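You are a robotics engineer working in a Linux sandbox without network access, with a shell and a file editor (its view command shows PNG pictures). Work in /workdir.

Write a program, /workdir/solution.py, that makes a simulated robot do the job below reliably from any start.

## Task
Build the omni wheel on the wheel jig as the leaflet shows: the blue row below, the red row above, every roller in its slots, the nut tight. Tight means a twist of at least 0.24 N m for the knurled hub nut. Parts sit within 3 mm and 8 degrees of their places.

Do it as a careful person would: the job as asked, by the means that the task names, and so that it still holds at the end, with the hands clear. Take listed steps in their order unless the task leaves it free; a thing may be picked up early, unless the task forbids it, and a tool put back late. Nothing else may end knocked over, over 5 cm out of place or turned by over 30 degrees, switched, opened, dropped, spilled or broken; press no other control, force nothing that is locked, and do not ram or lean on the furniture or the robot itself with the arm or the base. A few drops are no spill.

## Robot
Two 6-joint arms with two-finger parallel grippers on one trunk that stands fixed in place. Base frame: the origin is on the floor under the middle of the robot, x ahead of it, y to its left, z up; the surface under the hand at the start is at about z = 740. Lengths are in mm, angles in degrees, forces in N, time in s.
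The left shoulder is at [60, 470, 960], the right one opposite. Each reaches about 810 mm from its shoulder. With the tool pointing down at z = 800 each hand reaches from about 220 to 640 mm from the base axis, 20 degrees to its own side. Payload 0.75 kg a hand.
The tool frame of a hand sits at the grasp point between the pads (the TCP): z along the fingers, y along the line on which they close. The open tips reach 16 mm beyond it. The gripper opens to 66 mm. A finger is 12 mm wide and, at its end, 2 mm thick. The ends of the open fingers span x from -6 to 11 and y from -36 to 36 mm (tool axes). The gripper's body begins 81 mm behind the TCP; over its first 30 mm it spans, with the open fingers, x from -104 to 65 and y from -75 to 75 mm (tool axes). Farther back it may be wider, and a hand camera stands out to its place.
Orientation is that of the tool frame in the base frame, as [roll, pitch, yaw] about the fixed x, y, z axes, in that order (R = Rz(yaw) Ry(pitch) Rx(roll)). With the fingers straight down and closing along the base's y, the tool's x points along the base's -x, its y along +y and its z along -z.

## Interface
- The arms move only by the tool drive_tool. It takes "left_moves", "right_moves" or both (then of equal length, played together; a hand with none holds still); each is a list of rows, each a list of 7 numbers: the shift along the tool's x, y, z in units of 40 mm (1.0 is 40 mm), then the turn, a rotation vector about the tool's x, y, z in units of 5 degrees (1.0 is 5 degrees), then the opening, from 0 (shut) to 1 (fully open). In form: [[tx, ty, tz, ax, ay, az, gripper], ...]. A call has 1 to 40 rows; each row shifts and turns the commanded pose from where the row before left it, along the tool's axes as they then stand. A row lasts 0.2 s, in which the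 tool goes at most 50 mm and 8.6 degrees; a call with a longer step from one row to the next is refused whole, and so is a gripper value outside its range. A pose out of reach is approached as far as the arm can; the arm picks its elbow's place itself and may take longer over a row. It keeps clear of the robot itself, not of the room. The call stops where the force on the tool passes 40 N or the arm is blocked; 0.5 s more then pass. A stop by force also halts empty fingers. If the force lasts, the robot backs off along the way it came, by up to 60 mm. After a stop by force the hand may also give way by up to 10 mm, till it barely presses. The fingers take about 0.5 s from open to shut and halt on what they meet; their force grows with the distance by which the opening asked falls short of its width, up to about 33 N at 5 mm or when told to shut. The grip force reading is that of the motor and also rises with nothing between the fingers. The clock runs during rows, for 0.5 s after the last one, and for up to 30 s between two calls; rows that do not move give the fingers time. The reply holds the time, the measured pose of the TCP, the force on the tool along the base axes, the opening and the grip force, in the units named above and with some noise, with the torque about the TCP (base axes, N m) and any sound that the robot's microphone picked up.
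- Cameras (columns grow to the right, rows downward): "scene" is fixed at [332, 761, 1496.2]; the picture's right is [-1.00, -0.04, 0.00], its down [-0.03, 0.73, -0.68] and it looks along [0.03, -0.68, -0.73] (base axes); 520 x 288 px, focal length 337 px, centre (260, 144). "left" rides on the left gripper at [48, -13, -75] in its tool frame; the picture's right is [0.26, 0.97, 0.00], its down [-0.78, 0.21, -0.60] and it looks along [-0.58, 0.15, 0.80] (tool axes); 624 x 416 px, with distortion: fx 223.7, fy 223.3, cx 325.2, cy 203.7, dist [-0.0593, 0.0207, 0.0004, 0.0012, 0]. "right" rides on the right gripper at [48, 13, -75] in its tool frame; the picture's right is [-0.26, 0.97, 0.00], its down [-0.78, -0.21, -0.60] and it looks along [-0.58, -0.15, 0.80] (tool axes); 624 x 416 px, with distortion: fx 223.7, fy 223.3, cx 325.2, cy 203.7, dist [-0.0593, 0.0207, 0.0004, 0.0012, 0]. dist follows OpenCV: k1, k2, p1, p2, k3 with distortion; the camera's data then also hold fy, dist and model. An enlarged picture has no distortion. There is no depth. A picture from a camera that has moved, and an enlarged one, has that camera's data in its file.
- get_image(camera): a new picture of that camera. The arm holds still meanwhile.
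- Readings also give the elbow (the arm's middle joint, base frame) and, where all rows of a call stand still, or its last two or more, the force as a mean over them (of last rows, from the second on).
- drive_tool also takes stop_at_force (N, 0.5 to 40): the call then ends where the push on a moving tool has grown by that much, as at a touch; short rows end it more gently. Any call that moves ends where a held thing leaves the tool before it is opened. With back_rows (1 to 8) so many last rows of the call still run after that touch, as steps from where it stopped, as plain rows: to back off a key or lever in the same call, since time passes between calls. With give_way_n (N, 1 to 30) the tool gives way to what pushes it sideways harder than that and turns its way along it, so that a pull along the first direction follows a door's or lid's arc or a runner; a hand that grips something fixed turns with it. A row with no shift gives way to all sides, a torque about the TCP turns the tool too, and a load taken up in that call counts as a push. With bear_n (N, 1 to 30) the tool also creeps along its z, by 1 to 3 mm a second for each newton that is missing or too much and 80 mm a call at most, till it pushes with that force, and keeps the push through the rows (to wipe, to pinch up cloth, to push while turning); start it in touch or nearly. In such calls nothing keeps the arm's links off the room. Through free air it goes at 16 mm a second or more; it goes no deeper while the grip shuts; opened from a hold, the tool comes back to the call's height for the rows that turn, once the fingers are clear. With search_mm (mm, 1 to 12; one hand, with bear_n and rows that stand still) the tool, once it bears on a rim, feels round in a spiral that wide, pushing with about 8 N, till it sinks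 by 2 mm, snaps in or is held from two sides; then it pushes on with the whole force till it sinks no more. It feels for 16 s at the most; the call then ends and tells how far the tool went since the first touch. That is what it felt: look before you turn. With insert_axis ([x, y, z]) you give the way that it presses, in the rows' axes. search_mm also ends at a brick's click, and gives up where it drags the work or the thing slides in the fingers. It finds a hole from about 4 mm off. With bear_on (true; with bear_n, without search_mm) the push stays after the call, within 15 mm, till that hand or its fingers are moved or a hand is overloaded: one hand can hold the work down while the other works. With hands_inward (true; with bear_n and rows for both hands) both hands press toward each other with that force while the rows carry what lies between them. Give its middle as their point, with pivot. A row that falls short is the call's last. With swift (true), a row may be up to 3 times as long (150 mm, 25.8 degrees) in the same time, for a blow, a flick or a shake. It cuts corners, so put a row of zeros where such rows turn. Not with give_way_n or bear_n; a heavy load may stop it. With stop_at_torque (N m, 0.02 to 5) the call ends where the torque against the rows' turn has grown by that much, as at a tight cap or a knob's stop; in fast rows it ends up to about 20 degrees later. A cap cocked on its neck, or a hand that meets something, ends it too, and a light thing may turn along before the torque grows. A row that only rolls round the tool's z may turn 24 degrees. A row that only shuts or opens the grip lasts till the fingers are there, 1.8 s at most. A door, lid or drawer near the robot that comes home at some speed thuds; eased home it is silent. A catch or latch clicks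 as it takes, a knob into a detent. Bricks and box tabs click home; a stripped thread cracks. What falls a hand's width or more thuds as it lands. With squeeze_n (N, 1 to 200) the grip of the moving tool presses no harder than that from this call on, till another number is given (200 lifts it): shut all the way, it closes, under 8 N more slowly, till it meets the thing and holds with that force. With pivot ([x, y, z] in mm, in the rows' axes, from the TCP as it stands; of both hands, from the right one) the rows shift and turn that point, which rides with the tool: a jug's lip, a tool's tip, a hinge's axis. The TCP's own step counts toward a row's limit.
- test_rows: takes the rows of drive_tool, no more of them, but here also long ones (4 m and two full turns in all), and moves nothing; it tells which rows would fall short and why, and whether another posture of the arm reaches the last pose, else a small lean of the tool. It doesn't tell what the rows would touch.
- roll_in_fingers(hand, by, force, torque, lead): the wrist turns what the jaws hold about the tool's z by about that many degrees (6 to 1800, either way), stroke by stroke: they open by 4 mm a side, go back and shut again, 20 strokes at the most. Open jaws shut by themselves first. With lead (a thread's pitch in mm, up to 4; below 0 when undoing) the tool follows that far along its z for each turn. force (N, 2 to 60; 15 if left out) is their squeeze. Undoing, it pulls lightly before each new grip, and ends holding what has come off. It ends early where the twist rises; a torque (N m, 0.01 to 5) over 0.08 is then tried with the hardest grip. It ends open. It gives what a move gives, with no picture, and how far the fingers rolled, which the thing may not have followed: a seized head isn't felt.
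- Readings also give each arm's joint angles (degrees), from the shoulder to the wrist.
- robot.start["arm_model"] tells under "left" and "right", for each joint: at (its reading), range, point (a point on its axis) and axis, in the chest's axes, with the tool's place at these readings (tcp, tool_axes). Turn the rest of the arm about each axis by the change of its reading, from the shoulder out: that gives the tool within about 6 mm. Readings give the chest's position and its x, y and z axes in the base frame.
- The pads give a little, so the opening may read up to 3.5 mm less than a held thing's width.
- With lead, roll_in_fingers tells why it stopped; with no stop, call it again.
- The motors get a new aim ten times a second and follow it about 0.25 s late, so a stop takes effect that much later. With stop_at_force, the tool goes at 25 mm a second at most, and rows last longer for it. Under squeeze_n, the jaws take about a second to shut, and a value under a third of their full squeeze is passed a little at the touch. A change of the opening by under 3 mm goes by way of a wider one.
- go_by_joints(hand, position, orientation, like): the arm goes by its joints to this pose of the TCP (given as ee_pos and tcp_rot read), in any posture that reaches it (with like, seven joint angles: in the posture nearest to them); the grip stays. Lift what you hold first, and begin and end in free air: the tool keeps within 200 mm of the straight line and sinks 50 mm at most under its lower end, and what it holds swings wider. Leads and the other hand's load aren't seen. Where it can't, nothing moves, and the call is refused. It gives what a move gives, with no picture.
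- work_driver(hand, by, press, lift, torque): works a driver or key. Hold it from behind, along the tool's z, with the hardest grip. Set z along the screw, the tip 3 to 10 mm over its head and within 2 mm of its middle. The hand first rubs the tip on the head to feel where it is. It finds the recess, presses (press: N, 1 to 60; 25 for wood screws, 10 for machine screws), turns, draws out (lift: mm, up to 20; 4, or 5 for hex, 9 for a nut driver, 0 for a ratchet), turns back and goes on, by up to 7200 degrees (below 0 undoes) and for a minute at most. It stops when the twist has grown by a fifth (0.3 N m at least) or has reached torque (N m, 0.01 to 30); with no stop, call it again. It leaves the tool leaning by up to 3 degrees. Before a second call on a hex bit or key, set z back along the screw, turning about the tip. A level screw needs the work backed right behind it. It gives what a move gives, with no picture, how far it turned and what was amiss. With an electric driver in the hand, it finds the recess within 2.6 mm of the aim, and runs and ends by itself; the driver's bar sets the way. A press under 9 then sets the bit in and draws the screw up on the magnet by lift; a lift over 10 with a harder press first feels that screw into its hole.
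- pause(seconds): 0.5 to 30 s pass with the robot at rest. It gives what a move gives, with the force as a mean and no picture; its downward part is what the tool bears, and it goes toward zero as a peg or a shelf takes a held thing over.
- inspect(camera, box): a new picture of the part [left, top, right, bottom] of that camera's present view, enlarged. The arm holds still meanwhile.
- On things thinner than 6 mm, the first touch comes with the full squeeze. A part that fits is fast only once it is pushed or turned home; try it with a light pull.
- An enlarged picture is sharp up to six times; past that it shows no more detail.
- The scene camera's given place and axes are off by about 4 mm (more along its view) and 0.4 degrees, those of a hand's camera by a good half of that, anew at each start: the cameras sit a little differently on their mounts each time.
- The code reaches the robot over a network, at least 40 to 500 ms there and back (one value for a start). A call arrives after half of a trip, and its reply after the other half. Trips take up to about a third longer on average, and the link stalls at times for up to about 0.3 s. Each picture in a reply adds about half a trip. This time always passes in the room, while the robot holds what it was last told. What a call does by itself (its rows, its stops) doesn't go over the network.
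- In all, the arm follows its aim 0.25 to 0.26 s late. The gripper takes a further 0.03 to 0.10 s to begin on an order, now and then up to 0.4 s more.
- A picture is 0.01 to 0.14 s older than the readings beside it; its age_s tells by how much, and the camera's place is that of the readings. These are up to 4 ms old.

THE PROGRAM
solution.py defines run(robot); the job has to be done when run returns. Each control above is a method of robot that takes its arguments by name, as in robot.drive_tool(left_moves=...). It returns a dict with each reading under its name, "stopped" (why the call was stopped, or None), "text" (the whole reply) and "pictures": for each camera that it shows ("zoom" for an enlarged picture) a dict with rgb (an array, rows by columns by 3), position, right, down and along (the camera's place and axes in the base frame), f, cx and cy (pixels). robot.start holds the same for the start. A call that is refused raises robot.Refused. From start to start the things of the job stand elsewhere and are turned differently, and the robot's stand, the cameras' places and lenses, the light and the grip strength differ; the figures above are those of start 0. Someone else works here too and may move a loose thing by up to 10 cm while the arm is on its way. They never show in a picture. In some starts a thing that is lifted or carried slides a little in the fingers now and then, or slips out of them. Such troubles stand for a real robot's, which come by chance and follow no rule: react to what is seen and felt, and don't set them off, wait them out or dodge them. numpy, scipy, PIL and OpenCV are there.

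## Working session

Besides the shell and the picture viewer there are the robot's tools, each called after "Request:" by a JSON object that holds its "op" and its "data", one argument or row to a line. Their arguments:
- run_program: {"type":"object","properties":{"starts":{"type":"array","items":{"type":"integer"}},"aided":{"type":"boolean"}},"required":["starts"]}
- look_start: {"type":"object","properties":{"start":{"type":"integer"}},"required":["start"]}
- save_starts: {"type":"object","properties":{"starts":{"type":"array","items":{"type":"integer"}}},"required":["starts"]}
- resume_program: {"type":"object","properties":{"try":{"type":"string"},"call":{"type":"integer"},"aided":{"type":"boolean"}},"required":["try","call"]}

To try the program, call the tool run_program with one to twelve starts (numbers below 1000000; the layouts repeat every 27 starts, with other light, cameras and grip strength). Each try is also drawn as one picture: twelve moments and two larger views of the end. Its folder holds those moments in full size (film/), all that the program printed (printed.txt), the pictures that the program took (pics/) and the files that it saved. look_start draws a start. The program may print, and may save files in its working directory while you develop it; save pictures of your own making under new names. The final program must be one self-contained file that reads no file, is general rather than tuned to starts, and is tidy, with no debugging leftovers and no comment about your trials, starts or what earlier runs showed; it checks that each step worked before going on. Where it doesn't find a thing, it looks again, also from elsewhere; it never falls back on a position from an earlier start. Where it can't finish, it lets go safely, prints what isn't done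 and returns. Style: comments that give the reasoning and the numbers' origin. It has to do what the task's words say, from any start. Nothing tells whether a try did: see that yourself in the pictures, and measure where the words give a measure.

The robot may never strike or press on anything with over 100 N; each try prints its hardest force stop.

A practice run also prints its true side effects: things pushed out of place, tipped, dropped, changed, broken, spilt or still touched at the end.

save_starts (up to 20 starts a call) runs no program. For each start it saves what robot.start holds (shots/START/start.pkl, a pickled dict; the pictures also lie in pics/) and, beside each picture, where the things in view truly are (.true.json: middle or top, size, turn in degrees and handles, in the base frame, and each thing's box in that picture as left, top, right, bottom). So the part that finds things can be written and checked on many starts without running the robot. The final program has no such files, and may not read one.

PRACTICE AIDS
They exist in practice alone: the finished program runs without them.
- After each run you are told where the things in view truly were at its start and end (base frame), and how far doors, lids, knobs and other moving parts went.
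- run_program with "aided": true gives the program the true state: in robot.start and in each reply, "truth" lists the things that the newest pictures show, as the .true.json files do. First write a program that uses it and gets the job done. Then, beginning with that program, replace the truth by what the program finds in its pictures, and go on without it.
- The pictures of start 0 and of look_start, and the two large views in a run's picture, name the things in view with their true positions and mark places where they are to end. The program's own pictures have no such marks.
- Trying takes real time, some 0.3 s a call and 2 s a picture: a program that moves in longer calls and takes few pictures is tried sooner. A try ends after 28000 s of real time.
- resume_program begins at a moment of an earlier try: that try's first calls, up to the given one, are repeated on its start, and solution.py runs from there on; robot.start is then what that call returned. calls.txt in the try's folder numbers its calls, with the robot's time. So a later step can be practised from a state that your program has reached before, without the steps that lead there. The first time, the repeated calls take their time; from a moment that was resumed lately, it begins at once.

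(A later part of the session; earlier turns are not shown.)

```bash
cd /workdir; cat parts/5_plan.py
```

```text
# ------------------------------------------------------------------ planning

def round_kernel(radius):
    return cv2.getStructuringElement(cv2.MORPH_ELLIPSE, (2 * int(radius) + 1,) * 2)


def surroundings(overview, things):
    """The heights of what is on the table besides the job's things (1 mm cells), and where the table is bare."""
    yellow = cv2.morphologyEx((overview.blue < -0.25).astype(np.uint8), cv2.MORPH_OPEN, round_kernel(6))   # less the tape
    known = cv2.dilate(sum(footprint(thing.shape, thing.pose, overview.grid) for thing in things), round_kernel(6))
    other = ((overview.blue > 0.25) | (np.abs(overview.red) > 0.2) | (overview.light < -0.8) | yellow) & (known == 0)
    count, labels, boxes, _ = cv2.connectedComponentsWithStats(cv2.morphologyEx(other, cv2.MORPH_OPEN, round_kernel(1)))
    heights, bare = np.zeros(labels.shape, np.float32), overview.shown.copy()
    for label in range(1, count):
        left, _, width, _, area = boxes[label]
        if area > 60:
            bare &= labels != label
            if left + width >= labels.shape[1] - 2:     # a leaflet, which leans back from its foot
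                heights += 30 * (labels == label) + 5 * np.maximum.accumulate(labels == label, 1).cumsum(1)
            elif left > 2:                              # anything but the floor before the table's edge
                heights += 45 * (labels == label)
    return [image.repeat(2, 0).repeat(2, 1) for image in (TABLE + heights, bare)]


class Relief:
    """The heights of everything on the table, to keep the hand clear of it."""

    def __init__(self, heights, things):
        self.maps = {0: heights.copy()}
        solids = [apply(thing.pose, solid) for thing in things for solid in thing.shape.solids]
        for solid in sorted(solids, key=lambda solid: solid[:, 2].max()):
            cv2.fillConvexPoly(self.maps[0], cv2.convexHull((solid[:, :2] - BENCH[::2]).round().astype(np.int32)), solid[:, 2].max())

    def depth(self, points, margin=0):
        """How far the deepest of the points lies in the relief, once that is widened by the margin."""
        if margin not in self.maps:
            self.maps[margin] = cv2.dilate(self.maps[0], round_kernel(margin))
        rows, columns = self.maps[0].shape
        cells = np.clip((points[..., :2] - BENCH[::2]).round().astype(int), 0, (columns - 1, rows - 1))
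        return (self.maps[margin][cells[..., 1], cells[..., 0]] - points[..., 2]).max(-1)


def finger_points(width):
    levels = (16.5, 14, 11, 7, 2, -4, -11, -20, -30, -42, -56)
    sections = np.array([np.interp(levels, FINGER[::-1, 0], column) for column in FINGER[::-1].T]).T
    points = np.concatenate([box(np.linspace(x0, x1, 4), (y0 + width / 2, y1 + width / 2), [z]) for z, x0, x1, y0, y1 in sections])
    return np.r_[points, points * [1, -1, 1]]


# The gripper's body, its two cameras and its motor (tool frame).
BLOCKS = (((-25, 40), (-80, 80), (-98, -72)), ((44, 68), (-25, 25), (-92, -70)),
          ((-118, -40), (-25, 25), (-140, -92)), ((-40, 20), (-40, 40), (-200,)))
BODY = np.concatenate([box(*[np.linspace(a, b, int((b - a) / 20) + 2) for a, b in (xs, ys)], zs) for xs, ys, zs in BLOCKS])
BODY_CORNERS = np.concatenate([box(*block) for block in BLOCKS])


def near_trunk(arm, q):
    """Whether the robot would refuse these postures: test_rows puts its own base at x < 180, z < 860."""
    body = apply(arm.frames(q, False)[-1], BODY_CORNERS)
    return ((body[..., 0] < 185) & (body[..., 2] < 875)).any(-1)


# For each upright part: the width that is gripped and the height of the fingertips over its foot.
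# The washer's second height serves where it lies on the table instead of its stand.
HOLDS = {"hub": (22, 42), "disc": (54, 2.5), "cover": (38, 7.5), "washer": (36, -2.5, 1.5), "nut": (33.4, 4)}


def pinch(height, lean):
    """A tool pose that closes along y, leans about y and reaches down to a height."""
    corner = 5.25 * np.clip(lean / 45, -1, 1)      # the more lean, the nearer to the tips' lower corner
    rise = (5.25 - abs(corner)) * abs(np.sin(np.radians(lean)))
    return shift(z=height + rise) @ ry(180 - lean) @ shift(*-TIP - [corner, 0, 0])


def grasps(name):
    """The ways to hold a part: (tool pose in its frame, width, cost)."""
    kind = name.split()[-1]
    if kind == "roller":
        # By the pins' ends the fingers stay out of the disc's pocket; the barrel allows other leans.
        return ([(rz(90) @ rx(skew) @ ry(180) @ shift(*[aside, 0, 2.5 + 0.3 * abs(skew)] - TIP), 34.6, cost)
                 for skew, aside, cost in ((0, 0, 0), (0, -2, 0.4), (0, 2, 0.4), (-6, 0, 1.5), (6, 0, 1.5))]
                + [(pinch(-3.5, lean), 22.2, 6) for lean in range(-55, 56, 5)])
    width, *heights = HOLDS[kind]
    return [(rz(spin) @ pinch(height, lean), width, 10 * rank) for rank, height in enumerate(heights)
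            for lean in range(-54, 55, 3) for spin in ((70, 90, 110) if kind == "cover" else (90,))]


# Shallow and askew grips, to fetch a roller from a tight corner or from the end of the arm's reach.
TIGHT_GRASPS = [(rz(spin) @ pinch(height, lean), width, 3 * (height + 3) + abs(spin) / 4)
                for spin, width in ((0, 22.2), (-20, 24), (20, 24), (-40, 29), (40, 29), (-65, 33), (65, 33))
                for lean in range(-54, 55, 6) for height in (-3, -0.5, 2.5)]
FAR = 1000.0      # the cost of a pose that the hand cannot take


def symmetries(name):
    if name == "roller":
        return np.concatenate([rz(flip) @ rx(np.arange(0, 360, 5)) for flip in (0, 180)])
    return rz(np.arange(0, 360, 10 if name in ("washer", "nut") else 60))


def nearest(name, target, pose):
    """Of all the poses in which a part fills a target, the one nearest to its pose."""
    return min(target @ symmetries(name), key=lambda other: norm(between(other, pose)))


def levelled(thing):
    """The thing's pose; a lying roller's is spun about its pins till z points up."""
    if thing.name != "roller" or abs(thing.pose[2, 0]) > 0.9:
        return thing.pose
    return thing.pose @ rx(np.degrees(np.arctan2(-thing.pose[2, 1], thing.pose[2, 2])))


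def strain(arm, tools, fingers, relief):
    """The cost of tool poses: of leaning, of joints near their limits and of coming near to things."""
    spare = np.minimum(arm.spare(tools), arm.spare(shift(z=60) @ tools))
    lean = np.degrees(np.arccos(np.clip(-tools[:, 2, 2], -1, 1)))
    cost = np.where(spare > 0, (lean / 25) ** 2 + (np.maximum(20 - spare, 0) / 9) ** 2 + 4 * np.maximum(1.5 - spare, 0), FAR)
    fit = cost < FAR
    if fit.any():
        tips, body = apply(tools[fit], fingers), apply(tools[fit], BODY)
        cost[fit] += FAR * (np.maximum(relief.depth(tips), relief.depth(body, 3) + 6) > 0)
        cost[fit] += FAR * near_trunk(arm, arm.joints(tools[fit]))
        cost[fit] += 2 * np.clip(relief.depth(tips, 3) + 1.5, 0, 4) + 0.2 * np.clip(relief.depth(body, 12) + 20, 0, 20)
    return cost


class Options:
    """For each way that an arm may hold a part at a pose: the least cost, and the tool pose that has it.

    The fingers open `gap` wider than the part. A roller that `drops` into its slots is let go
    as low as the fingers can come: from over 12 mm its barrel could land on the pocket's edge.
    It may be tilted a little, about the barrel's lower side, which enters the pocket first.
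    """

    def __init__(self, arm, name, ways, pose, relief, gap, drops=False):
        self.arm, self.ways, self.pose, self.gap, self.tools = arm, ways, pose, gap, []
        self.costs = np.zeros(len(ways))
        poses = np.concatenate([pose @ shift(z=-7) @ ry(tilt) @ shift(z=7) @ symmetries(name)
                                for tilt in (range(-15, 16, 5) if drops else (0,))])
        poses = poses[poses[:, 2, 2] + poses[:, 2, 0] ** 2 > 0.49]      # the hand comes from above
        for way, (grasp, width, cost) in enumerate(ways):
            tools, fingers = poses @ grasp, finger_points(min(width + gap, OPEN))
            if drops:
                rise = np.maximum(relief.depth(apply(tools, fingers), 1) + 0.7, 0)
                tools[:, 2, 3] += rise
                cost = cost + (rise / 7) ** 3 + FAR * (rise > 19) + (poses[:, 2, 0] / 0.1) ** 2 + (poses[:, 2, 0] / 0.15) ** 4
            cost = cost + strain(arm, tools, fingers, relief)
            self.costs[way] = cost.min()
            self.tools.append(tools[cost.argmin()])


class Move:
    """The best way for one arm to take a part and put it down, from its options at both ends."""

    def __init__(self, picks, places, extra=0):
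        way = np.argmin(picks.costs + places.costs)
        self.arm, self.target, self.cost = picks.arm, places.pose, picks.costs[way] + places.costs[way] + extra
        self.width, self.gap, self.pick, self.place = picks.ways[way][1], picks.gap, picks.tools[way], places.tools[way]


WIDE_GAP, NARROW_GAP = 11, 5


def rests(arms, part, relief, bare):
    """Poses on the bare table where the part could be put down and taken up anew."""
    free = (bare & (relief.maps[0] <= TABLE)).astype(np.uint8)
    room = cv2.distanceTransform(np.pad(free, 1), cv2.DIST_L2, 3)[1:-1:5, 1:-1:5] - (48 if " " in part.name else 18)
    grid, poses = level_grid(BENCH, TABLE + 11 * (part.name == "roller"), 5), []
    # Beyond some 560 mm from its shoulder a hand has to lean.
    efforts = [(np.maximum(np.abs(norm(grid[..., :2] - arm.shoulder[:2], axis=2) - 480) - 80, 0) / 70) ** 2 for arm in arms]
    for effort, count in ((efforts[0] + efforts[1], 3), (efforts[0], 1), (efforts[1], 1)):
        cost = effort + (np.maximum(60 - room, 0) / 18) ** 2 + FAR * (room < 12) + np.abs(grid[..., 1]) / 300
        cost += (np.maximum(340 - grid[..., 0], 0) / 20) ** 2       # away from the trunk and the table's edge
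        for _ in range(count):
            row, column = np.unravel_index(cost.argmin(), cost.shape)
            if cost[row, column] < FAR:
                poses += list(shift(*grid[row, column]) @ rz(np.arange(0, SEARCH[part.name.split()[-1]][1], 20)))
            cv2.circle(cost, (int(column), int(row)), 10, FAR, -1)
    return poses


def plan(arms, part, seat, relief, bare, future, failures):
    """The next move that brings the part to its seat: straight there, or to a rest on the table first.

    Without a seat the part just goes to a rest. Rests keep clear of the `future` relief.
    After repeated failures chance has a say, so that another grasp gets its turn.
    """
    def options(pose, gap, ways=grasps(part.name), room=relief, drops=False):
        return [Options(arm, part.name, ways, pose, room, gap, drops) for arm in arms]

    def least(ends):
        return min(end.costs.min() for end in ends)

    def chance(count):
        return 30 * (failures > 1) * (DICE.random(count) < 0.7)

    picks, places, moves = options(levelled(part), WIDE_GAP), None, []
    for end in picks:
        end.costs += chance(len(end.costs))
    if seat is not None:
        places = options(seat, NARROW_GAP, drops=part.name == "roller")
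        moves = list(map(Move, picks, places))
    # A second grasp is worth its risk only where the direct way costs much more than its two ends need.
    tight = part.name == "roller" and least(picks) > 22
    if seat is None or tight or min(move.cost for move in moves) > least(picks) + least(places) + 8:
        if tight:
            costs = np.min([end.costs for end in options(levelled(part), NARROW_GAP + 2, TIGHT_GRASPS)], 0)
            ways = [TIGHT_GRASPS[way] for way in np.argsort(costs + chance(len(costs)))[:6]]
            picks = options(levelled(part), NARROW_GAP + 2, ways)
        for rest in rests(arms, part, future, bare):
            there = options(rest, WIDE_GAP, room=future)
            onward = min(move.cost for move in map(Move, there, places or there))
            ends = options(rest, NARROW_GAP, picks[0].ways) if tight else there
            moves += [Move(pick, end, 6 + min(onward, FAR / 2)) for pick, end in zip(picks, ends)]
    return min(moves, key=lambda move: move.cost)


def route(arm, goal, relief, load, lowest):
    """Joint postures from here to the goal, raised by the shoulder as far as hand and load need to pass."""
    path = np.linspace(arm.q, goal, int((np.abs(goal - arm.q) / [1.5, 2, 2, 4, 4, 8]).max()) + 2)
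    points, lifts = np.r_[finger_points(arm.width)[::3], BODY, load], np.arange(0, 30, 1.5)
    need = np.zeros(len(path))
    for lift in lifts:
        raised = path - [0, lift, 0, 0, 0, 0]
        places = apply(arm.frames(raised)[-1], points)
        need[(relief.depth(places, 16) > -14) | (places[..., 2].min(1) < lowest) | near_trunk(arm, raised)] = lift + 1.5
    need = np.minimum(np.maximum.accumulate(need), np.maximum.accumulate(need[::-1])[::-1])
    path[:, 1] -= np.max([need, np.r_[need[1:], 0], np.r_[0, need[:-1]]], 0)
    return [*path, goal]


def viewpoints(arm, point, distance, count, relief):
    """Tool poses with a free sight of a point, from steeply above and from sides as different as the arm can reach."""
    choices = box(range(-30, 51, 10), range(-30, 31, 15), (-90, 0, 90))
    tools = np.array([gaze(arm, point, distance * farther, *angles) for farther in (1, 1.4) for angles in choices])
    sights = (tools @ arm.mount)[:, :3, 3] - point
    cost = 0.1 * strain(arm, shift(z=-20) @ tools, finger_points(OPEN), relief) + FAR * (arm.spare(tools) < 3)
    cost += 3 * norm(sights, axis=1) / distance
    sights = unit(sights)
    cost += 4 * (relief.depth(point + sights[:, None] * np.arange(25, 90, 8)[:, None], 8) > 0)
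    chosen = [np.argmin(cost + 10 * (1 - sights[:, 2]))]
    cost += 30 * np.maximum(0.82 - sights[:, 2], 0)
    while len(chosen) < count:
        cost[chosen] += 10
        chosen.append(np.argmin(cost - 4 * norm(sights[:, None] - sights[chosen], axis=2).min(1)))
    return [tools[i] for i in chosen if cost[i] < FAR / 15]


def best_stroke(arm, nut, relief):
    """The longest easy turn about the nut's axis: its cost, the first tool pose in the nut's frame, its angle.

    Where the jig is too far for an upright hand, the leaning hand swings round the nut like a spanner.
    """
    strokes = []
    for lean in range(-54, 55, 3):
        ways = rz(np.arange(360, -241, -5)) @ pinch(HOLDS["nut"][1], lean)
        cost = strain(arm, nut @ ways, finger_points(HOLDS["nut"][0] + WIDE_GAP), relief)
        cost[1:] += FAR * (np.abs(np.diff(arm.joints(nut @ ways), axis=0)).max(1) > 30)
        for angle in range(45, 241, 15):
            worst = np.lib.stride_tricks.sliding_window_view(cost, angle // 5 + 1).max(1)
            strokes.append((worst.min() + 1000 / angle, ways[worst.argmin()], angle))
    return min(strokes, key=lambda stroke: stroke[0])
```

```bash
cd /workdir; sed -n 1,340p parts/6_job.py
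```

```text
# ------------------------------------------------------------------- the job

# The leaflet's steps: a part, what it goes on, and its seat there. The heights add up the parts'
# thicknesses from the hub's flange. The nut first rests on the stud's end, THREAD above the washer.
STACK = {"blue disc": shift(z=10), "blue cover": shift(z=20), "red disc": shift(z=35) @ rz(30),
         "red cover": shift(z=45) @ rz(30), "washer": shift(z=60), "nut": shift(z=71.5)}
SOCKET = shift(z=28) @ rz(30)
POCKETS = rz(np.arange(6) * 60) @ shift(39, 0, 7) @ rz(90)
STEPS = [("hub", "jig", SOCKET)] + [step for name, seat in STACK.items() for step in
                                    [(name, "hub", seat)] + [("roller", name, pocket) for pocket in POCKETS if "disc" in name]]
THREAD, PITCH = 7.5, 1.5
# Twists in N m: a free nut reads under 0.1. The aim lies above the task's measure by thrice the reading's noise.
BEARING, TIGHT, AIMED_TWIST = 0.15, 0.24, 0.36
RIM = 57.0          # the wheel's radius over its rollers, and 6 mm to spare
PATIENCE = 5400     # seconds: more than twice what the job takes


class Job:
    def __init__(self, robot):
        self.arms = [Arm(robot, "left"), Arm(robot, "right")]
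        self.things, self.doubtful, self.steps, self.twist = [], [], list(STEPS), 0
        self.held = self.grasp = self.working = None      # the grasp is the tool's pose in the held part's frame
        self.clutter, self.bare = level_grid(BENCH, TABLE, 1)[..., 2].copy(), np.ones((1, 1), bool)

    def the(self, name):
        return next(thing for thing in self.things if thing.name == name)

    def loose(self, *names):
        return [thing for thing in self.things if thing.name in names and not thing.mounted]

    def lack(self, name):
        """How many things of this name are still to be found."""
        return (12 if name == "roller" else 1) - sum(thing.name == name for thing in self.things)

    def top(self):
        """The wheel's uppermost plate, or before there is one its hub: it shows how the whole wheel stands."""
        return max((thing for thing in self.things if thing.mounted and thing.shape.radius > 30),
                   key=lambda thing: thing.pose[2, 3], default=None)

    def off_axis(self, points):
        return norm((points - self.the("jig").middle)[..., :2], axis=-1)

    def under_rim(self, part):
        """How far a part reaches into the circle of the wheel."""
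        return RIM - self.off_axis(apply(part.pose, part.shape.corners)).min()

    def relief(self, *without):
        return Relief(self.clutter, [thing for thing in self.things if thing not in (*without, self.held)])

    def future(self, *without):
        """The relief with the finished wheel on the jig."""
        hub = self.the("jig").pose @ SOCKET
        wheel = [Thing(name, hub @ seat) for name, seat in STACK.items()] + [Thing("hub", hub)]
        return Relief(self.relief(*without).maps[0], wheel)

    def travel(self, arm, goal, lowest=TABLE):
        """Go to a posture over everything on the way; the other arm makes room first."""
        if self.working not in (None, arm):
            self.travel(self.working, PARKED, TABLE + 120)
        self.working = arm
        load = apply(inv(self.grasp), self.held.shape.corners[::3]) if self.held else BODY[:0]
        arm.follow(route(arm, goal, self.relief(), load, lowest), 0.6 if self.held else 1)
        arm.start_at(arm.aim)       # relative rows let the commanded pose drift by millimetres

    # ---- looking

    def scan(self, scatter):
        """Pictures of the whole work place, a wide and a narrow one from each pose."""
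        views = []
        for arm in self.arms[::-1]:
            for pose in survey_poses(arm, scatter):
                self.travel(arm, arm.joints(pose))
                views += [arm.view([0, 0, 624, 416]), arm.view([156, 0, 468, 208])]
        return views

    def look_around(self, point, distance, radius, count):
        arm, views = min(self.arms, key=lambda arm: norm(arm.shoulder - point)), []
        for tool in viewpoints(arm, point, distance, count, self.relief()):
            self.travel(arm, arm.joints(tool), TABLE + 90)
            views.append(arm.look(point, radius))
        return views

    def examine(self, part):
        """Whether close pictures show the part about where it is taken to be; they refine its pose and the wheel's."""
        near = self.off_axis(part.middle) < RIM
        views = self.look_around(part.middle, 190, 72 if near else part.shape.radius + 25, 3)
        group = [thing for thing in self.things if near and (thing.mounted or thing.name == "jig") and thing is not part]
        part.expect(2, 2, 6)
        adjust(list(itertools.product([*group, part], views)), [*self.things, part], (3, 2, 1.2, 0.8))
        part.score = agreement(part, views, self.things, 0.5)[0]
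        note("examined", self.working.robot.n, part.name, part.middle, part.score, len(views))
        return part.score > (0.2 if part.name == "roller" else 0.4)

    def gather(self, names, views, overview=None, sure=1):
        """Add the lacking things of these names; finds that agree less than `sure` must stand a close look."""
        finds = []
        for name in filter(self.lack, names):
            guesses = [*wheel_guesses(name, self.things), *(table_guesses(name, overview, self.things) if overview else ())]
            finds += find(name, guesses, views, self.things, self.lack(name))
        for thing in distinct(finds):
            if self.lack(thing.name) and thing.score > max(sure, 0.13):
                self.admit(thing)
            elif self.lack(thing.name) and thing.score > 0.12 and all(norm(thing.middle - other.middle) > 2 for other in self.doubtful):
                self.examine(thing)
                self.doubtful.append(thing)
                self.admit_doubtful(0.42)

    def admit(self, thing):
        self.things.append(thing)
        note("found", thing.name, thing.middle, thing.score)
        cell = (thing.middle[:2] - BENCH[::2]).astype(int).tolist()
        cv2.circle(self.clutter, cell, int(thing.shape.radius) + 10, TABLE, -1)
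        if thing.name == "washer" and abs(thing.pose[2, 3] - TABLE - 14) < 2.5:
            self.things.append(Thing("stand", shift(*thing.pose[:2, 3], TABLE)))

    def admit_doubtful(self, least=0.3):
        """A roller on the black jig agrees no better than that plate's corners do, so it has to wait for better finds."""
        for thing in distinct(self.doubtful):
            if thing.score > max(least, 0.4 * (thing.name != "roller")) and self.lack(thing.name) and all(
                    norm(thing.middle - other.middle) > 15 for other in self.things if other.name == thing.name):
                self.admit(thing)

    def survey(self):
        """Find everything and calibrate the arms, each by means of the other, from large things to small."""
        for scatter in (False, True, True):
            views = self.scan(scatter)
            calibrate_roughly(self.arms, views)
            self.things, overview = [], Overview(views[::2])
            for names in (["jig"], ["tray"], ["board"], ["blue disc", "red disc", "blue cover", "red cover"]):
                self.gather(names, views[::2], overview, 0)
            if not self.lack("jig") and len(self.things) > 4:
                break
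        else:
            raise Trouble("the jig and the discs are not to be seen")
        calibrate_finely(self.arms, views, self.things)
        overview = Overview(views)
        self.clutter, self.bare = surroundings(overview, self.things)
        for _ in range(2):      # what is found first refines the calibration for what is still lacking
            self.gather(["hub", "washer", "nut"], views, overview, 0.45)
            self.gather(["roller"], views, overview, 0.35)
            calibrate_finely(self.arms, views, [thing for thing in self.things if thing.name != "stand"])
        self.admit_doubtful()
        self.clutter, self.bare = surroundings(overview, self.things)

    def inspect_jig(self):
        """The jig's square plate leaves two ways for its six-sided socket to be turned; close pictures decide."""
        jig = self.the("jig")
        views = self.look_around(apply(jig.pose, 34 * UP), 170, 62, 3)
        jig.expect(2, 1, 0.5)
        adjust([(jig, view) for view in views], self.things, (3, 2, 1.2, 0.8))
        sockets = [Thing("socket", jig.pose @ rz(angle)) for angle in (0, 90)]
        note("socket", [100 * agreement(socket, views, (), 0.8)[0] for socket in sockets], heading(jig.pose[:, 0]), between(jig.expected, jig.pose))
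        jig.expect(1, 1, 0.5, max(sockets, key=lambda socket: agreement(socket, views, (), 0.8)[0]).pose)

    def move_wheel(self, motion):
        """Note that the wheel has moved, with all that lies on it."""
        for thing in self.things:
            if thing.mounted or thing.middle[2] > TABLE + 35 and self.off_axis(thing.middle) < RIM:
                thing.expect(1, 1, 0.7, motion @ thing.pose)

    def inspect_wheel(self):
        """Close pictures of the wheel from all sides. They also show whether it is tilted or turned in its socket."""
        views, top = self.look_around(apply(self.the("jig").pose, 55 * UP), 190, 80, 5), self.top()
        if not top:
            return views
        foot = nearest("hub", self.the("jig").pose @ SOCKET, self.the("hub").pose)
        on_hub, others, fits = inv(self.the("hub").pose) @ top.pose, [thing for thing in self.things if thing is not top], []
        tipped = [nudge(foot, np.r_[0, 0, 0.25 * norm(tilt), tilt]) @ on_hub for tilt in box(*[range(-24, 25, 6)] * 2, [0])]
        for poses, spins in (([top.pose], (-3, 0, 3)), (tipped, range(-30, 30, 5))):
            fit = max((Thing(top.name, pose) for pose in poses),
                      key=lambda fit: seek(fit, views, (), 4, (-2, 0, 2, 4), box([0], [0], spins), 2))
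            fit.expect(3, 2, 3)
            for reaches in ((3, 2), (2, 1.2, 0.8)):
                self.move_wheel(fit.pose @ inv(top.pose))
                adjust([(fit, view) for view in views], others, reaches)
            fits.append((agreement(fit, views, others)[0], fit.pose))
            note("wheel", self.working.robot.n, between(foot @ on_hub, fit.pose), fits[-1][0])
            if fits[-1][0] > 0.38:
                break
        score, pose = max(fits, key=lambda fit: fit[0])
        self.move_wheel((pose if score > 0.25 else foot @ on_hub) @ inv(top.pose))
        return views

    def search(self, name, place):
        """Look for a lost part on the wheel, round a place and all over the table, till it is found."""
        self.doubtful, bare = [], (self.bare & (self.relief().maps[0] <= TABLE))[::2, ::2]
        if self.off_axis(place) < 130:
            self.gather([name], self.inspect_wheel())
        if self.lack(name):
            views = self.look_around(np.array([*np.clip(place[:2], (320, -420), (680, 560)), TABLE]), 280, 170, 5)
            self.gather([name], views, views and Overview(views, bare))
        if self.lack(name):
            views = self.scan(True)
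            self.gather([name], views, Overview(views, bare))
        self.admit_doubtful()

    def observe(self, arm, thing, span):
        """Fit a thing's pose to a new picture, if need be searching within `span` mm. Gives the agreement."""
        view, before, fits = arm.look(thing.middle, thing.shape.radius + span + 8), thing.pose, []
        for reach in (0, span):
            thing.pose = before
            seek(thing, [view], self.things, reach, [0], [(0, 0, 0)], 1.0)
            thing.expect(5, 0.7, 1.5)
            adjust([(thing, view)], self.things, (2, 1.2, 0.8))
            fits.append((agreement(thing, [view], self.things, 0.5)[0], thing.pose))
        score, pose = max(fits, key=lambda fit: fit[0])
        note("saw", arm.robot.n, thing.name, between(before, pose), score)
        thing.expect(1, 1, 1, pose if score > 0.25 else before)
        return score

    def hidden(self, arm, tool):
        """Whether at this pose of the hand something, such as the hub, stands between its camera and the held part."""
        corners = apply(tool @ inv(self.grasp), self.held.shape.corners[::3])
        return self.relief().depth(np.linspace(corners, (tool @ arm.mount)[:3, 3], 20)[1:]).max() > 0

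    def feel(self, arm):
        """See how the held part sits in the fingers."""
        part = self.held
        view = arm.look(apply(arm.pose @ inv(self.grasp), part.shape.middle), part.shape.radius + 8)
        fits = []
        for slid in (False, True):
            part.pose = view.tool @ inv(self.grasp)
            if slid:
                turns = box(range(-24, 25, 6), range(-45, 46, 9) if part.name == "roller" else [0], [0])
                seek(part, [view], (), 6, range(-8, 5, 2), turns[:, :2] @ [view.tool[:3, 1], UP], 1.2)
            part.expect(1.5, 1.5, 5)
            adjust([(part, view)], (), (3, 2, 1.2, 0.8))
            fits.append((agreement(part, [view], (), 0.5)[0] - 0.05 * slid, part.pose))
            if fits[0][0] > 0.4:
                break
        score, part.pose = max(fits, key=lambda fit: fit[0])
        note("in hand", arm.robot.n, between(inv(self.grasp), inv(view.tool) @ part.pose), [100 * fit[0] for fit in fits], (inv(view.tool) @ part.pose)[:3, 3], arm.width)
        if score < 0.2:
            raise Trouble(f"the {part.name} has shifted in the fingers")
        self.grasp = inv(part.pose) @ view.tool
        # No picture shows a round part's spin, so it counts as square to the hand.
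        if part.name == "roller":
            self.grasp = rx(np.degrees(np.arctan2(-self.grasp[1, 2], -self.grasp[2, 2]))) @ self.grasp
        elif part.name in ("washer", "nut"):
            self.grasp = rz(-heading(self.grasp[:, 1])) @ self.grasp

    # ---- handling

    def lower(self, arm, goal, heights, across=0.8):
        """Come down through these heights over the goal, but no farther once something bears the hand."""
        for height in heights:
            arm.creep(shift(z=height) @ goal, across)
            note("  at", height, tip_step(arm.goal, arm.pose), between(arm.goal, arm.pose)[3:5], arm.push)
            if arm.push > 6 and tip_step(arm.goal, arm.pose)[3] > 4:
                break

    def pick(self, part, move):
        arm, grasp = move.arm, inv(levelled(part)) @ move.pick
        above = apply(part.pose, part.shape.corners)[:, 2].max() - apply(move.pick, TIP)[2] + 16
        self.travel(arm, arm.joints(shift(z=above) @ move.pick @ shift(z=-60)), TABLE + 90)
        if self.observe(arm, part, 10) < 0.2:
            raise Trouble(f"the {part.name} is not where it was")
        arm.follow([arm.above(levelled(part) @ grasp, above + rise) for rise in (22, 11, 0)], 0.4)
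        if self.observe(arm, part, 3) < 0.1:        # so close, the fingers hide much of it
            raise Trouble(f"the {part.name} is not where it was")
        tool = levelled(part) @ grasp
        if part.name == "washer" and apply(grasp, TIP)[2] > 0:
            tool = shift(z=-3) @ tool       # the tips shut along the table
        arm.grip(move.width + move.gap)
        self.lower(arm, tool, [above - 8])
        arm.settle(1.2)
        self.lower(arm, tool, [*np.arange(above - 16, 9, -9), 6, 2.5, 0])
        arm.settle(0.8, 1.2)
        note("closing", tip_step(arm.goal, arm.pose), arm.push)
        arm.grip(0, 20)
        note("closed", tip_step(arm.goal, arm.pose), arm.width, arm.reply[arm.side + "_grip_force"])
        # A roller that is taken askew may turn till the fingers have its barrel or its pins.
        if not (18 < arm.width < 37 if part.name == "roller" else -4.5 < arm.width - move.width < 2):
            raise Trouble(f"the fingers missed the {part.name}")
        inside = inv(arm.pose) @ levelled(part)
        inside[1, 3] = inv(grasp)[1, 3]       # the fingers centre what they shut on
        self.held, self.grasp = part, inv(inside)
        if self.top() and " " in self.top().name and part.middle[2] < TABLE + 35 and self.under_rim(part) > 0:
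            outward = unit((part.middle - self.the("jig").middle)[:2]) * self.under_rim(part)      # or it would tip the wheel
            arm.follow([arm.joints(shift(*outward * share, 1) @ arm.pose) for share in (0.5, 1)], 0.3)
            arm.settle(1.5)
        arm.rise(max(self.relief().depth((arm.pose @ inv(self.grasp))[None, :3, 3]), 8) + 18)      # off a post or the hub
        if not self.hidden(arm, arm.pose):
            self.feel(arm)

    def ending(self, arm, target, drops=False):
        """The cost of putting the held part down at a target as it now sits in the fingers, and the tool's pose."""
        ends = Options(arm, self.held.name, [(self.grasp, arm.width + 1, 0)], target, self.relief(), NARROW_GAP, drops)
        return ends.costs[0], ends.tools[0]

    def put(self, arm, target, holder=None):
        """Bring the held part to a target, on the table or on its holder, and let go."""
        part, drops = self.held, holder is not None and self.held.name == "roller"
        # Fingers that reach below the part let it go that much higher.
        for rise in (0, 2, 4, 6):
            cost, tool = self.ending(arm, shift(z=rise) @ target, drops)
            if cost < FAR:
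                break
        else:
            raise Trouble(f"the {part.name} cannot be put down as it is held")
        note("goal cost", cost, rise)
        aimed, entry = tool @ inv(self.grasp), 0
        if holder and not drops:
            entry = max(apply(holder.pose, holder.shape.corners)[:, 2].max() - aimed[2, 3], 0)
        high = next((rise for rise in range(18, 68, 10) if not self.hidden(arm, shift(z=entry + rise - 3) @ tool)), 68)
        self.travel(arm, arm.above(tool, entry + high + 22))
        for last in (False, False, True):
            arm.follow([arm.above(tool, entry + high + rise) for rise in (10, 0)], 0.3)
            self.feel(arm)
            turned = norm(between(tool, aimed @ self.grasp)[3:5]) > 2.5
            tool = aimed @ self.grasp
            if turned and arm.spare(tool) < -1:
                raise Trouble(f"the {part.name} has turned in the fingers")
            if turned or high > 18:
                arm.follow([arm.above(tool, entry + rise) for rise in range(max(high - 10, 38 * turned), 17, -10)], 0.3)
            if drops:       # The hub has play in its socket, so the disc may have turned.
                before = holder.pose
                if self.observe(arm, holder, 0) < 0.15:
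                    raise Trouble(f"the {holder.name} is not where it was")
                aimed = holder.pose @ inv(before) @ aimed
            if self.insert(arm, part.name, aimed, entry) or not holder:
                break
            if last:
                raise Trouble(f"the {part.name} does not go down")
            arm.rise(entry + high + 22 - tip_step(tool, arm.pose)[3])
        part.pose = nearest(part.name, target, aimed)
        self.let_go(arm)

    def insert(self, arm, name, aimed, entry):
        """Lower the held part to a pose, `entry` mm below where it meets its holder. Tells whether it may be let go."""
        tool = aimed @ self.grasp
        self.lower(arm, tool, entry + np.array([11, 7, 4] if entry else [12, 8, 5]))
        arm.settle(0.8)
        if entry > 20:      # The stud leaves room for one more trim before the hexagon begins.
            self.lower(arm, tool, entry - np.array([3, 9]))
            arm.settle(0.8)
            entry -= 13
        self.lower(arm, tool, np.linspace(entry + 4, 0, int(entry / 7) + 3)[1:], 0.4 if entry else 0.8)
```

```bash
cd /workdir; sed -n 341,700p parts/6_job.py; cat dev/t_common.py dev/t_job.py
```

```text
        arm.settle(*(3, 1.5) if entry else (0.8, 1.2))
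        note("down", tip_step(tool, arm.pose), between(tool, arm.pose)[3:5], arm.push)
        # Rollers have play along their pins, so a cover's arm may land on one. A turn to and fro frees it.
        # So near its seat it is let go in any case: a pull would jam it on the hexagon and lift the wheel.
        keyed = entry and name not in ("washer", "nut")
        for _ in range(3):
            if keyed and 2 < tip_step(tool, arm.pose)[3] < 10:
                for spin in (5, 0, -5, 0):
                    arm.creep(aimed @ rz(spin) @ self.grasp, 0.2, 0)
                note("wiggled", tip_step(tool, arm.pose), between(tool, arm.pose)[3:5], arm.push)
        miss = tip_step(tool, arm.pose)
        return -4.5 < miss[3] < (3.2 if name == "hub" else 10 if keyed else 6) and (entry or norm(miss[:2]) < 1.8)

    def let_go(self, arm):
        """Open a little, rise over all that is round the fingers, and only then open wide."""
        self.held = None
        arm.grip(arm.width + 1 + NARROW_GAP)
        arm.rise(np.clip(self.relief().depth(apply(arm.pose, [TIP]), 12), 15, 70) + 14)
        arm.opening = OPEN

    def back_off(self):
        """After a trouble: set down what the hand may still hold, and get it into free air."""
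        arm = self.working
        for last in (False, False, True):
            try:
                arm.pause()
                if self.held and arm.width > 10 and not last:
                    arm.rise(np.clip(self.relief().depth(apply(arm.pose, [TIP]), 12), 0, 70) + 25)
                    arm.start_at(arm.aim)
                    spots = rests(self.arms, self.held, self.future(), self.bare)
                    self.put(arm, min(spots, key=lambda spot: self.ending(arm, shift(z=4) @ spot)[0]))
                else:
                    self.let_go(arm)
                    arm.start_at(arm.aim)
                return
            except Trouble as trouble:
                print(f"While backing off: {trouble}.")

    def recover(self, trouble):
        note("TROUBLE", self.working.robot.n, trouble, self.working.pose[:3, 3])
        print(f"Looking again: {trouble}.")
        self.back_off()
        if self.working.reply["time"] > PATIENCE:
            raise Trouble("the job has taken too long")

    def carry(self, part, holder, seat, failures):
        """One move of a part toward its seat on the holder, or without these to a rest. Tells whether it worked."""
        # The fingers reach below the washer, so it is let go a little above its seat.
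        target = holder and holder.pose @ seat @ shift(z=3.5 * (part.name == "washer"))
        move = plan(self.arms, part, target, self.relief(part), self.bare, self.future(part), failures)
        note("== plan", move.arm.robot.n, part.name, part.middle, move.arm.side, move.cost, move.width, move.target is target, np.degrees(np.arccos(-0.99999 * np.array([move.pick[2, 2], move.place[2, 2]]))))
        if move.cost >= FAR and self.examine(part):
            if holder and failures > 1:
                raise Trouble(f"no hand can get at the {part.name}")
            return False
        try:
            if move.cost >= FAR:
                raise Trouble(f"the {part.name} is not where it was")
            self.pick(part, move)
            self.put(move.arm, move.target, holder if move.target is target else None)
            if move.target is target:
                part.pose = part.pose @ shift(z=-3.5 * (part.name == "washer"))
                if not (self.examine(part) and sits(part, holder.pose @ seat)):
                    raise Trouble(f"the {part.name} is not in its seat")
            return True
        except Trouble as trouble:
            if self.held:
                part.pose = move.arm.pose @ inv(self.grasp)
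            place = part.middle
            self.recover(trouble)
            self.things.remove(part)
            if self.off_axis(place) < 130 <= self.off_axis(part.middle):       # it has been set down elsewhere
                self.inspect_wheel()
            self.search(part.name, part.middle)
            return False

    def easiest(self, part, relief):
        return [Options(arm, part.name, grasps(part.name), levelled(part), relief, WIDE_GAP) for arm in self.arms]

    def clear_jig(self):
        """Move away the small parts that lie on the wheel or that its growth would make hard to take."""
        def in_the_way(part):
            now, later = [min(end.costs.min() for end in self.easiest(part, relief)) for relief in reliefs]
            return self.under_rim(part) > -3 or later > min(now + 8, 22) and self.off_axis(part.middle) < 200

        small = self.loose("roller", "nut")
        failures, reliefs = 0, (self.relief(*small), self.future(*small))
        for _ in range(10):
            parts = list(filter(in_the_way, self.loose("roller", "nut")))
            if failures > len(parts) or not parts:
                break
            failures += not self.carry(parts[failures % len(parts)], None, None, failures)

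    def choose(self, parts, seat):
        """The roller that suits a pocket best; one that has strayed onto the wheel goes first."""
        places = [Options(arm, "roller", grasps("roller"), seat, self.relief(*parts), NARROW_GAP, True) for arm in self.arms]

        def cost(part):
            picks = self.easiest(part, self.relief(part))
            least = min(end.costs.min() for end in picks)
            return (min(move.cost for move in map(Move, picks, places)) - 0.7 * min(least, 20) + FAR * (least >= FAR)
                    - 4 * FAR * (part.middle[2] > TABLE + 40))
        return min(parts, key=cost)

    def reach_for(self, arm, tool, width):
        """Bring the open fingers round something of this width on top of the wheel."""
        self.travel(arm, arm.above(tool, 45))
        arm.opening = width + WIDE_GAP
        arm.follow([arm.above(tool, rise) for rise in (30, 16)], 0.3)
        arm.settle(1.5)
        self.lower(arm, tool, (10, 4))

    def stands(self):
        """Whether the wheel is upright and down in its socket."""
        top, foot = self.top(), self.the("jig").pose @ SOCKET
        return not top or top.pose[2, 2] > np.cos(np.radians(2.5)) and self.the("hub").pose[2, 3] < foot[2, 3] + 3

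    def level_wheel(self):
        """A light push on the rim can wedge the hub askew in its socket: lift it by its top and set it in anew."""
        for _ in range(3):
            if self.stands():
                return
            hub, wheel = self.the("hub"), [thing for thing in self.things if thing.mounted]
            askew, seat = hub.pose, nearest("hub", self.the("jig").pose @ SOCKET, hub.pose)
            self.move_wheel(seat @ inv(askew))
            nuts = [thing for thing in wheel if thing.name == "nut"]
            width, height = (33.4, nuts[0].pose[2, 3] - seat[2, 3] + 4) if nuts else (16, 65)
            ways = np.concatenate([symmetries("nut") @ pinch(height, lean) for lean in range(-54, 55, 6)])
            fingers = finger_points(width + WIDE_GAP)
            costs = {arm: strain(arm, seat @ ways, fingers, self.relief(hub, *nuts))
                     + strain(arm, askew @ ways, fingers, self.relief(*wheel)) for arm in self.arms}
            arm = min(costs, key=lambda arm: costs[arm].min())
            self.grasp = ways[costs[arm].argmin()]
            note("== level", self.working.robot.n, between(seat, askew), costs[arm].min())
            try:
                if costs[arm].min() >= FAR:
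                    raise Trouble("no hand can get at the hub")
                self.reach_for(arm, askew @ self.grasp, width)
                arm.creep(askew @ self.grasp)
                arm.settle(1, 1.2)
                arm.grip(0)
                way = between(askew, shift(z=8) @ seat)
                arm.follow([arm.joints(nudge(askew, share * way) @ self.grasp) for share in np.linspace(0.2, 1, 5)], 0.3)
                arm.follow([arm.above(seat @ self.grasp, rise) for rise in (35, 22)], 0.3)
                self.insert(arm, "hub", seat, 6)
                self.let_go(arm)
            except Trouble as trouble:
                self.recover(trouble)
            self.inspect_wheel()

    def mount(self, name, holder, seat):
        failures = 0
        for _ in range(12):
            for part in self.things:
                if part.name == name and (norm((holder.pose @ seat - part.pose)[:3, 3]) < 10 if part.mounted
                                          else sits(part, holder.pose @ seat)):
                    part.mounted = True
                    part.expect(1, 1, 0.7)
                    return
            self.level_wheel()
            if not self.loose(name):
                self.search(name, holder.middle)
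                if not self.loose(name):
                    raise Trouble(f"no {name} is to be seen")
                continue
            parts = self.loose(name)
            part = self.choose(parts, holder.pose @ seat) if name == "roller" else parts[0]
            failures += not self.carry(part, holder, seat, failures)
        raise Trouble(f"the {name} does not go into its seat")

    def check_row(self, disc):
        """Before a cover hides them: see that the disc still has all its rollers, and replace what it has lost."""
        views = self.inspect_wheel()
        for part in [thing for thing in self.things if thing.name == "roller" and thing.mounted]:
            if apply(inv(disc.pose), part.middle)[2] > 0:
                note("row", part.middle, agreement(part, views, self.things)[0])
                if agreement(part, views, self.things)[0] < 0.2 and not self.examine(part):
                    self.things.remove(part)
        if self.lack("roller"):
            self.search("roller", disc.middle)
        for pocket in POCKETS:
            self.mount("roller", disc, pocket)

    def turn_nut(self, arm, tool, first, last, gap):
        """One stroke from one angle to another, with the nut `gap` above the washer. Gives the angle reached.

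        The twist rises over the last 70 degrees or so. Fingers that slip on the knurl roll the nut
        sideways and would tip the wheel, so the steps get short and end where the twist rises no more.
        """
        angle, peak = first, (-1, first)
        while angle < last and self.twist < AIMED_TWIST and (self.twist < BEARING or angle - peak[1] < 20):
            step = min(5 if self.twist > BEARING else 15 if gap - angle * PITCH / 360 < 1.5 else 60, last - angle)
            arm.follow(arm.joints(tool(np.linspace(angle, angle + step, int(step / 6) + 2)[1:])))
            angle, twists = angle + step, [arm.twist]
            while len(twists) < 3 and np.mean(twists) > max(self.twist, BEARING):
                arm.pause()
                twists.append(arm.twist)
            peak = max(peak, (np.mean(twists), angle))
            self.twist = max(self.twist, peak[0])
            note("  turn", angle, np.multiply(twists, 100), tip_step(arm.goal, arm.pose), arm.width, arm.reply[arm.side + "_grip_force"])
        return angle

    def screw_down(self, nut, hub):
        """Run the nut down and tighten it, stroke by stroke, with the hardest grip."""
        seat = shift(*nut.pose[:2, 3], (hub.pose @ STACK["nut"])[2, 3] - THREAD)
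        strokes = {arm: best_stroke(arm, seat, self.relief(nut)) for arm in self.arms}
        arm = min(strokes, key=lambda arm: strokes[arm][0])
        cost, grasp, span = strokes[arm]
        note("== stroke", arm.robot.n, arm.side, cost, span, np.degrees(np.arccos(-0.99999 * grasp[2, 2])))
        if cost >= FAR:
            raise Trouble("no hand can turn the nut")
        gap, width, tries = nut.pose[2, 3] - seat[2, 3], HOLDS["nut"][0], 0

        def tool(angle, rise=0):
            return shift(z=max(gap, 0) + rise) @ seat @ rz(-angle) @ grasp

        self.reach_for(arm, tool(0), width)
        # The thread may take a turn or two to catch.
        while gap > -4 * PITCH:
            arm.creep(tool(8 * (tries % 4)))
            arm.settle(1.2, 1.5)
            arm.grip(0)
            if abs(arm.width - width) > 4:
                raise Trouble("the fingers missed the nut")
            angle = self.turn_nut(arm, tool, 8 * (tries % 4), span, gap)
            gap -= angle * PITCH / 360
            tries += self.twist > BEARING
            if self.twist > AIMED_TWIST or tries == 8 or tries >= 4 and self.twist > (TIGHT + AIMED_TWIST) / 2:
                break
            # Each new try on the tight nut meets the knurl at another angle.
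            arm.grip(width + WIDE_GAP)
            arm.start_at(arm.aim)
            back = arm.joints(tool(np.linspace(angle, 8 * (tries % 4), int(angle / 12) + 2), 9))
            arm.follow([*back, arm.above(tool(8 * (tries % 4)), 4)])
        nut.pose = shift(z=max(gap, 0) if self.twist > BEARING else THREAD) @ seat
        self.let_go(arm)

    def tighten(self):
        nut, hub = self.the("nut"), self.the("hub")
        for _ in range(3):
            try:
                self.level_wheel()
                self.screw_down(nut, hub)
            except Trouble as trouble:
                self.recover(trouble)
                self.inspect_wheel()
            if not self.examine(nut):
                self.things.remove(nut)
                self.search("nut", hub.middle)
                if self.lack("nut") or norm(self.the("nut").middle[:2] - hub.middle[:2]) > 4:
                    self.mount("nut", hub, STACK["nut"])
                nut = self.the("nut")
            if sits(nut, hub.pose @ STACK["nut"] @ shift(z=-THREAD)) and self.twist > TIGHT:
                return
            self.twist = 0
        raise Trouble("the nut does not get tight")

    def build(self):
        for arm in self.arms:
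            arm.begin()
        self.survey()
        self.inspect_jig()
        while self.steps:
            name, holder, seat = self.steps[0]
            if name == "hub" and self.lack("roller"):      # it may lie on the jig
                self.search("roller", self.the("jig").middle)
            if "cover" in name:
                self.check_row(self.top())
            if name in ("hub", "blue disc") or "cover" in name:
                self.clear_jig()
            self.mount(name, self.the(holder), seat)
            del self.steps[0]
        self.tighten()
        self.inspect_wheel()
        self.level_wheel()
        if not self.stands():
            raise Trouble("the wheel stands askew in the jig's socket")

    def withdraw(self):
        """Leave the hands empty and clear of the wheel."""
        for _ in range(3):
            try:
                if self.working:
                    self.travel(self.working, PARKED, TABLE + 120)
                return
            except Trouble:
                self.back_off()


def sits(part, seat):
    """Whether a part is in its seat. A pin beside its slot lifts a roller by 2.5 mm and tilts it by 9 degrees."""
    local = inv(seat) @ part.pose
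    axis = 0 if part.name == "roller" else 2
    askew = np.degrees(np.arccos(min(abs(local[axis, axis]), 1)))
    note(*(("   sits", part.name, local[:3, 3], askew) if norm(local[:3, 3]) < 25 else ()))
    return norm(local[:2, 3]) < 2.8 and -2.5 < local[2, 3] < 2.2 and askew < 7


def run(robot):
    job = Job(robot)
    try:
        job.build()
        print(f"The wheel is built; the nut took a twist of {job.twist:.2f} N m.")
    except Trouble as trouble:
        left = [name for name, _, _ in job.steps] + ["tightening the nut"] * bool(job.twist < TIGHT)
        print(f"Not done, as {trouble}. Still lacking: {', '.join(left) or 'nothing else'}.")
        if job.working:
            job.back_off()
    job.withdraw()

import sys,os,pickle,traceback,time,json,fcntl,resource,ctypes,gc; sys.path.insert(0,'/workdir/dev')
from logw import Log
def fmt(w):
    if isinstance(w,(list,tuple,np.ndarray)):
        try: return '['+' '.join('%.1f'%x for x in np.ravel(w))+']'
        except Exception: return str(w)
    return '%.2f'%w if isinstance(w,(float,np.floating)) else str(w)
def note(*words):
    if words:
        with open('notes.txt','a') as f: f.write(' '.join(map(fmt,words))+'\n')
def dump(job):
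    R=job.arms[0].robot;k=len(STEPS)-len(job.steps)
    S=dict(k=k,n=R.n,arms=[{a:b for a,b in vars(x).items() if a not in('robot','reply','begin')} for x in job.arms],things=[{a:b for a,b in vars(t).items() if a!='shape'} for t in job.things],
      clutter=job.clutter[::2,::2].astype(np.int16),bare=job.bare[::2,::2],working=job.working and job.working.side)
    pickle.dump(S,open('state%04d.pkl'%R.n,'wb'));gc.collect();ctypes.CDLL('libc.so.6').malloc_trim(0)
    note('#### STATE',k,'call',R.n,'wall %.0f cpu %.0f mem %.0f'%(time.time()-R.t0,time.process_time(),resource.getrusage(0).ru_maxrss/1e3))
def restore(job,f):
    S=pickle.load(open(f,'rb'));job.arms[0].robot.n=S['n']
    for a,d in zip(job.arms,S['arms']):
        vars(a).update(d)
        if a.side==S['working']: job.working=a
    for d in S['things']:
        t=Thing(d['name'],d['pose']);vars(t).update(d);job.things.append(t)
    job.clutter,job.bare=[x.repeat(2,0).repeat(2,1) for x in (S['clutter'].astype(np.float32),S['bare'])];del job.steps[:S['k']]
_run,_Job=run,Job
def locked(f):
    def g(*a,**k):
        with open('/tmp/heavy%d.lock'%(os.getpid()%2),'w') as h:
            fcntl.flock(h,fcntl.LOCK_EX);r=f(*a,**k);ctypes.CDLL('libc.so.6').malloc_trim(0);return r
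    return g
calibrate_roughly,Overview=locked(calibrate_roughly),locked(Overview)
class Job(_Job):
    stop=99
    def mount(s,*a):
        if s.steps and a[0]==s.steps[0][0]: dump(s)
        if len(STEPS)-len(s.steps)>=s.stop: raise Trouble('test over')
        super().mount(*a)
    def tighten(s): dump(s);super().tighten()
    def clear_jig(s): dump(s);super().clear_jig()
    def build(s):
        R=s.arms[0].robot
        if R.start['time']>1:
            for a in s.arms: a.pause();a.begin=lambda:None
            F=json.load(open('/workdir/dev/cfg.json'))
            restore(s,F['state']);s.survey=s.inspect_jig=lambda:None
            for a in s.arms: a.pause();a.opening=OPEN;a.start_at(a.q+a.lag(a.q,0))
            exec(F['code'],globals(),{'s':s})
        super().build()
    def withdraw(s): super().withdraw();dump(s);note('END twist',s.twist,'steps left',len(s.steps))
def run(robot):
    try: _run(Log(robot))
    except BaseException as e: note(traceback.format_exc());print(repr(e)[:300])
```

```bash
cd /workdir; export OMP_NUM_THREADS=1; for s in 18 19 27 28 29 31 33 37 38 39 40 44; do echo "== $s"; grep -n "TROUBLE\|END\|Traceback" runs/027_start$s/notes.txt | cut -c1-200; done; ls runs/027_start40 | head -20
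```

```text
== 18
362:TROUBLE 698 the roller is not where it was [351.4 13.0 797.2]
627:END twist 0.40 steps left 0
== 19
715:END twist 0.38 steps left 0
== 27
695:END twist 0.37 steps left 0
== 28
687:END twist 0.37 steps left 0
== 29
210:TROUBLE 462 the roller is not in its seat [471.5 206.4 886.6]
519:TROUBLE 1060 stopped in row 16 (left hand): the held thing left the tool; the commanded pose is now the measured one [477.2 105.3 866.9]
718:END twist 0.38 steps left 0
== 31
108:TROUBLE 478 stopped in row 11 (right hand): the held thing left the tool; the commanded pose is now the measured one [466.3 30.5 826.5]
572:TROUBLE 1530 the nut is not where it was [334.3 -394.9 785.8]
659:END twist 0.39 steps left 0
== 33
638:END twist 0.39 steps left 0
== 37
586:TROUBLE 1098 stopped in row 6 (left hand): the held thing left the tool; the commanded pose is now the measured one [628.9 422.0 791.1]
712:END twist 0.38 steps left 0
== 38
655:END twist 0.41 steps left 0
== 39
675:END twist 0.38 steps left 0
== 40
57:TROUBLE 156 the fingers missed the hub [301.0 243.8 799.3]
620:END twist 0.37 steps left 0
== 44
679:END twist 0.33 steps left 0
calls.txt
film
film.png
log.pkl
notes.txt
pics
printed.txt
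solution.py
state0117.pkl
state0142.pkl
state0226.pkl
state0275.pkl
state0312.pkl
state0353.pkl
state0399.pkl
state0438.pkl
state0481.pkl
state0542.pkl
state0597.pkl
state0637.pkl
```

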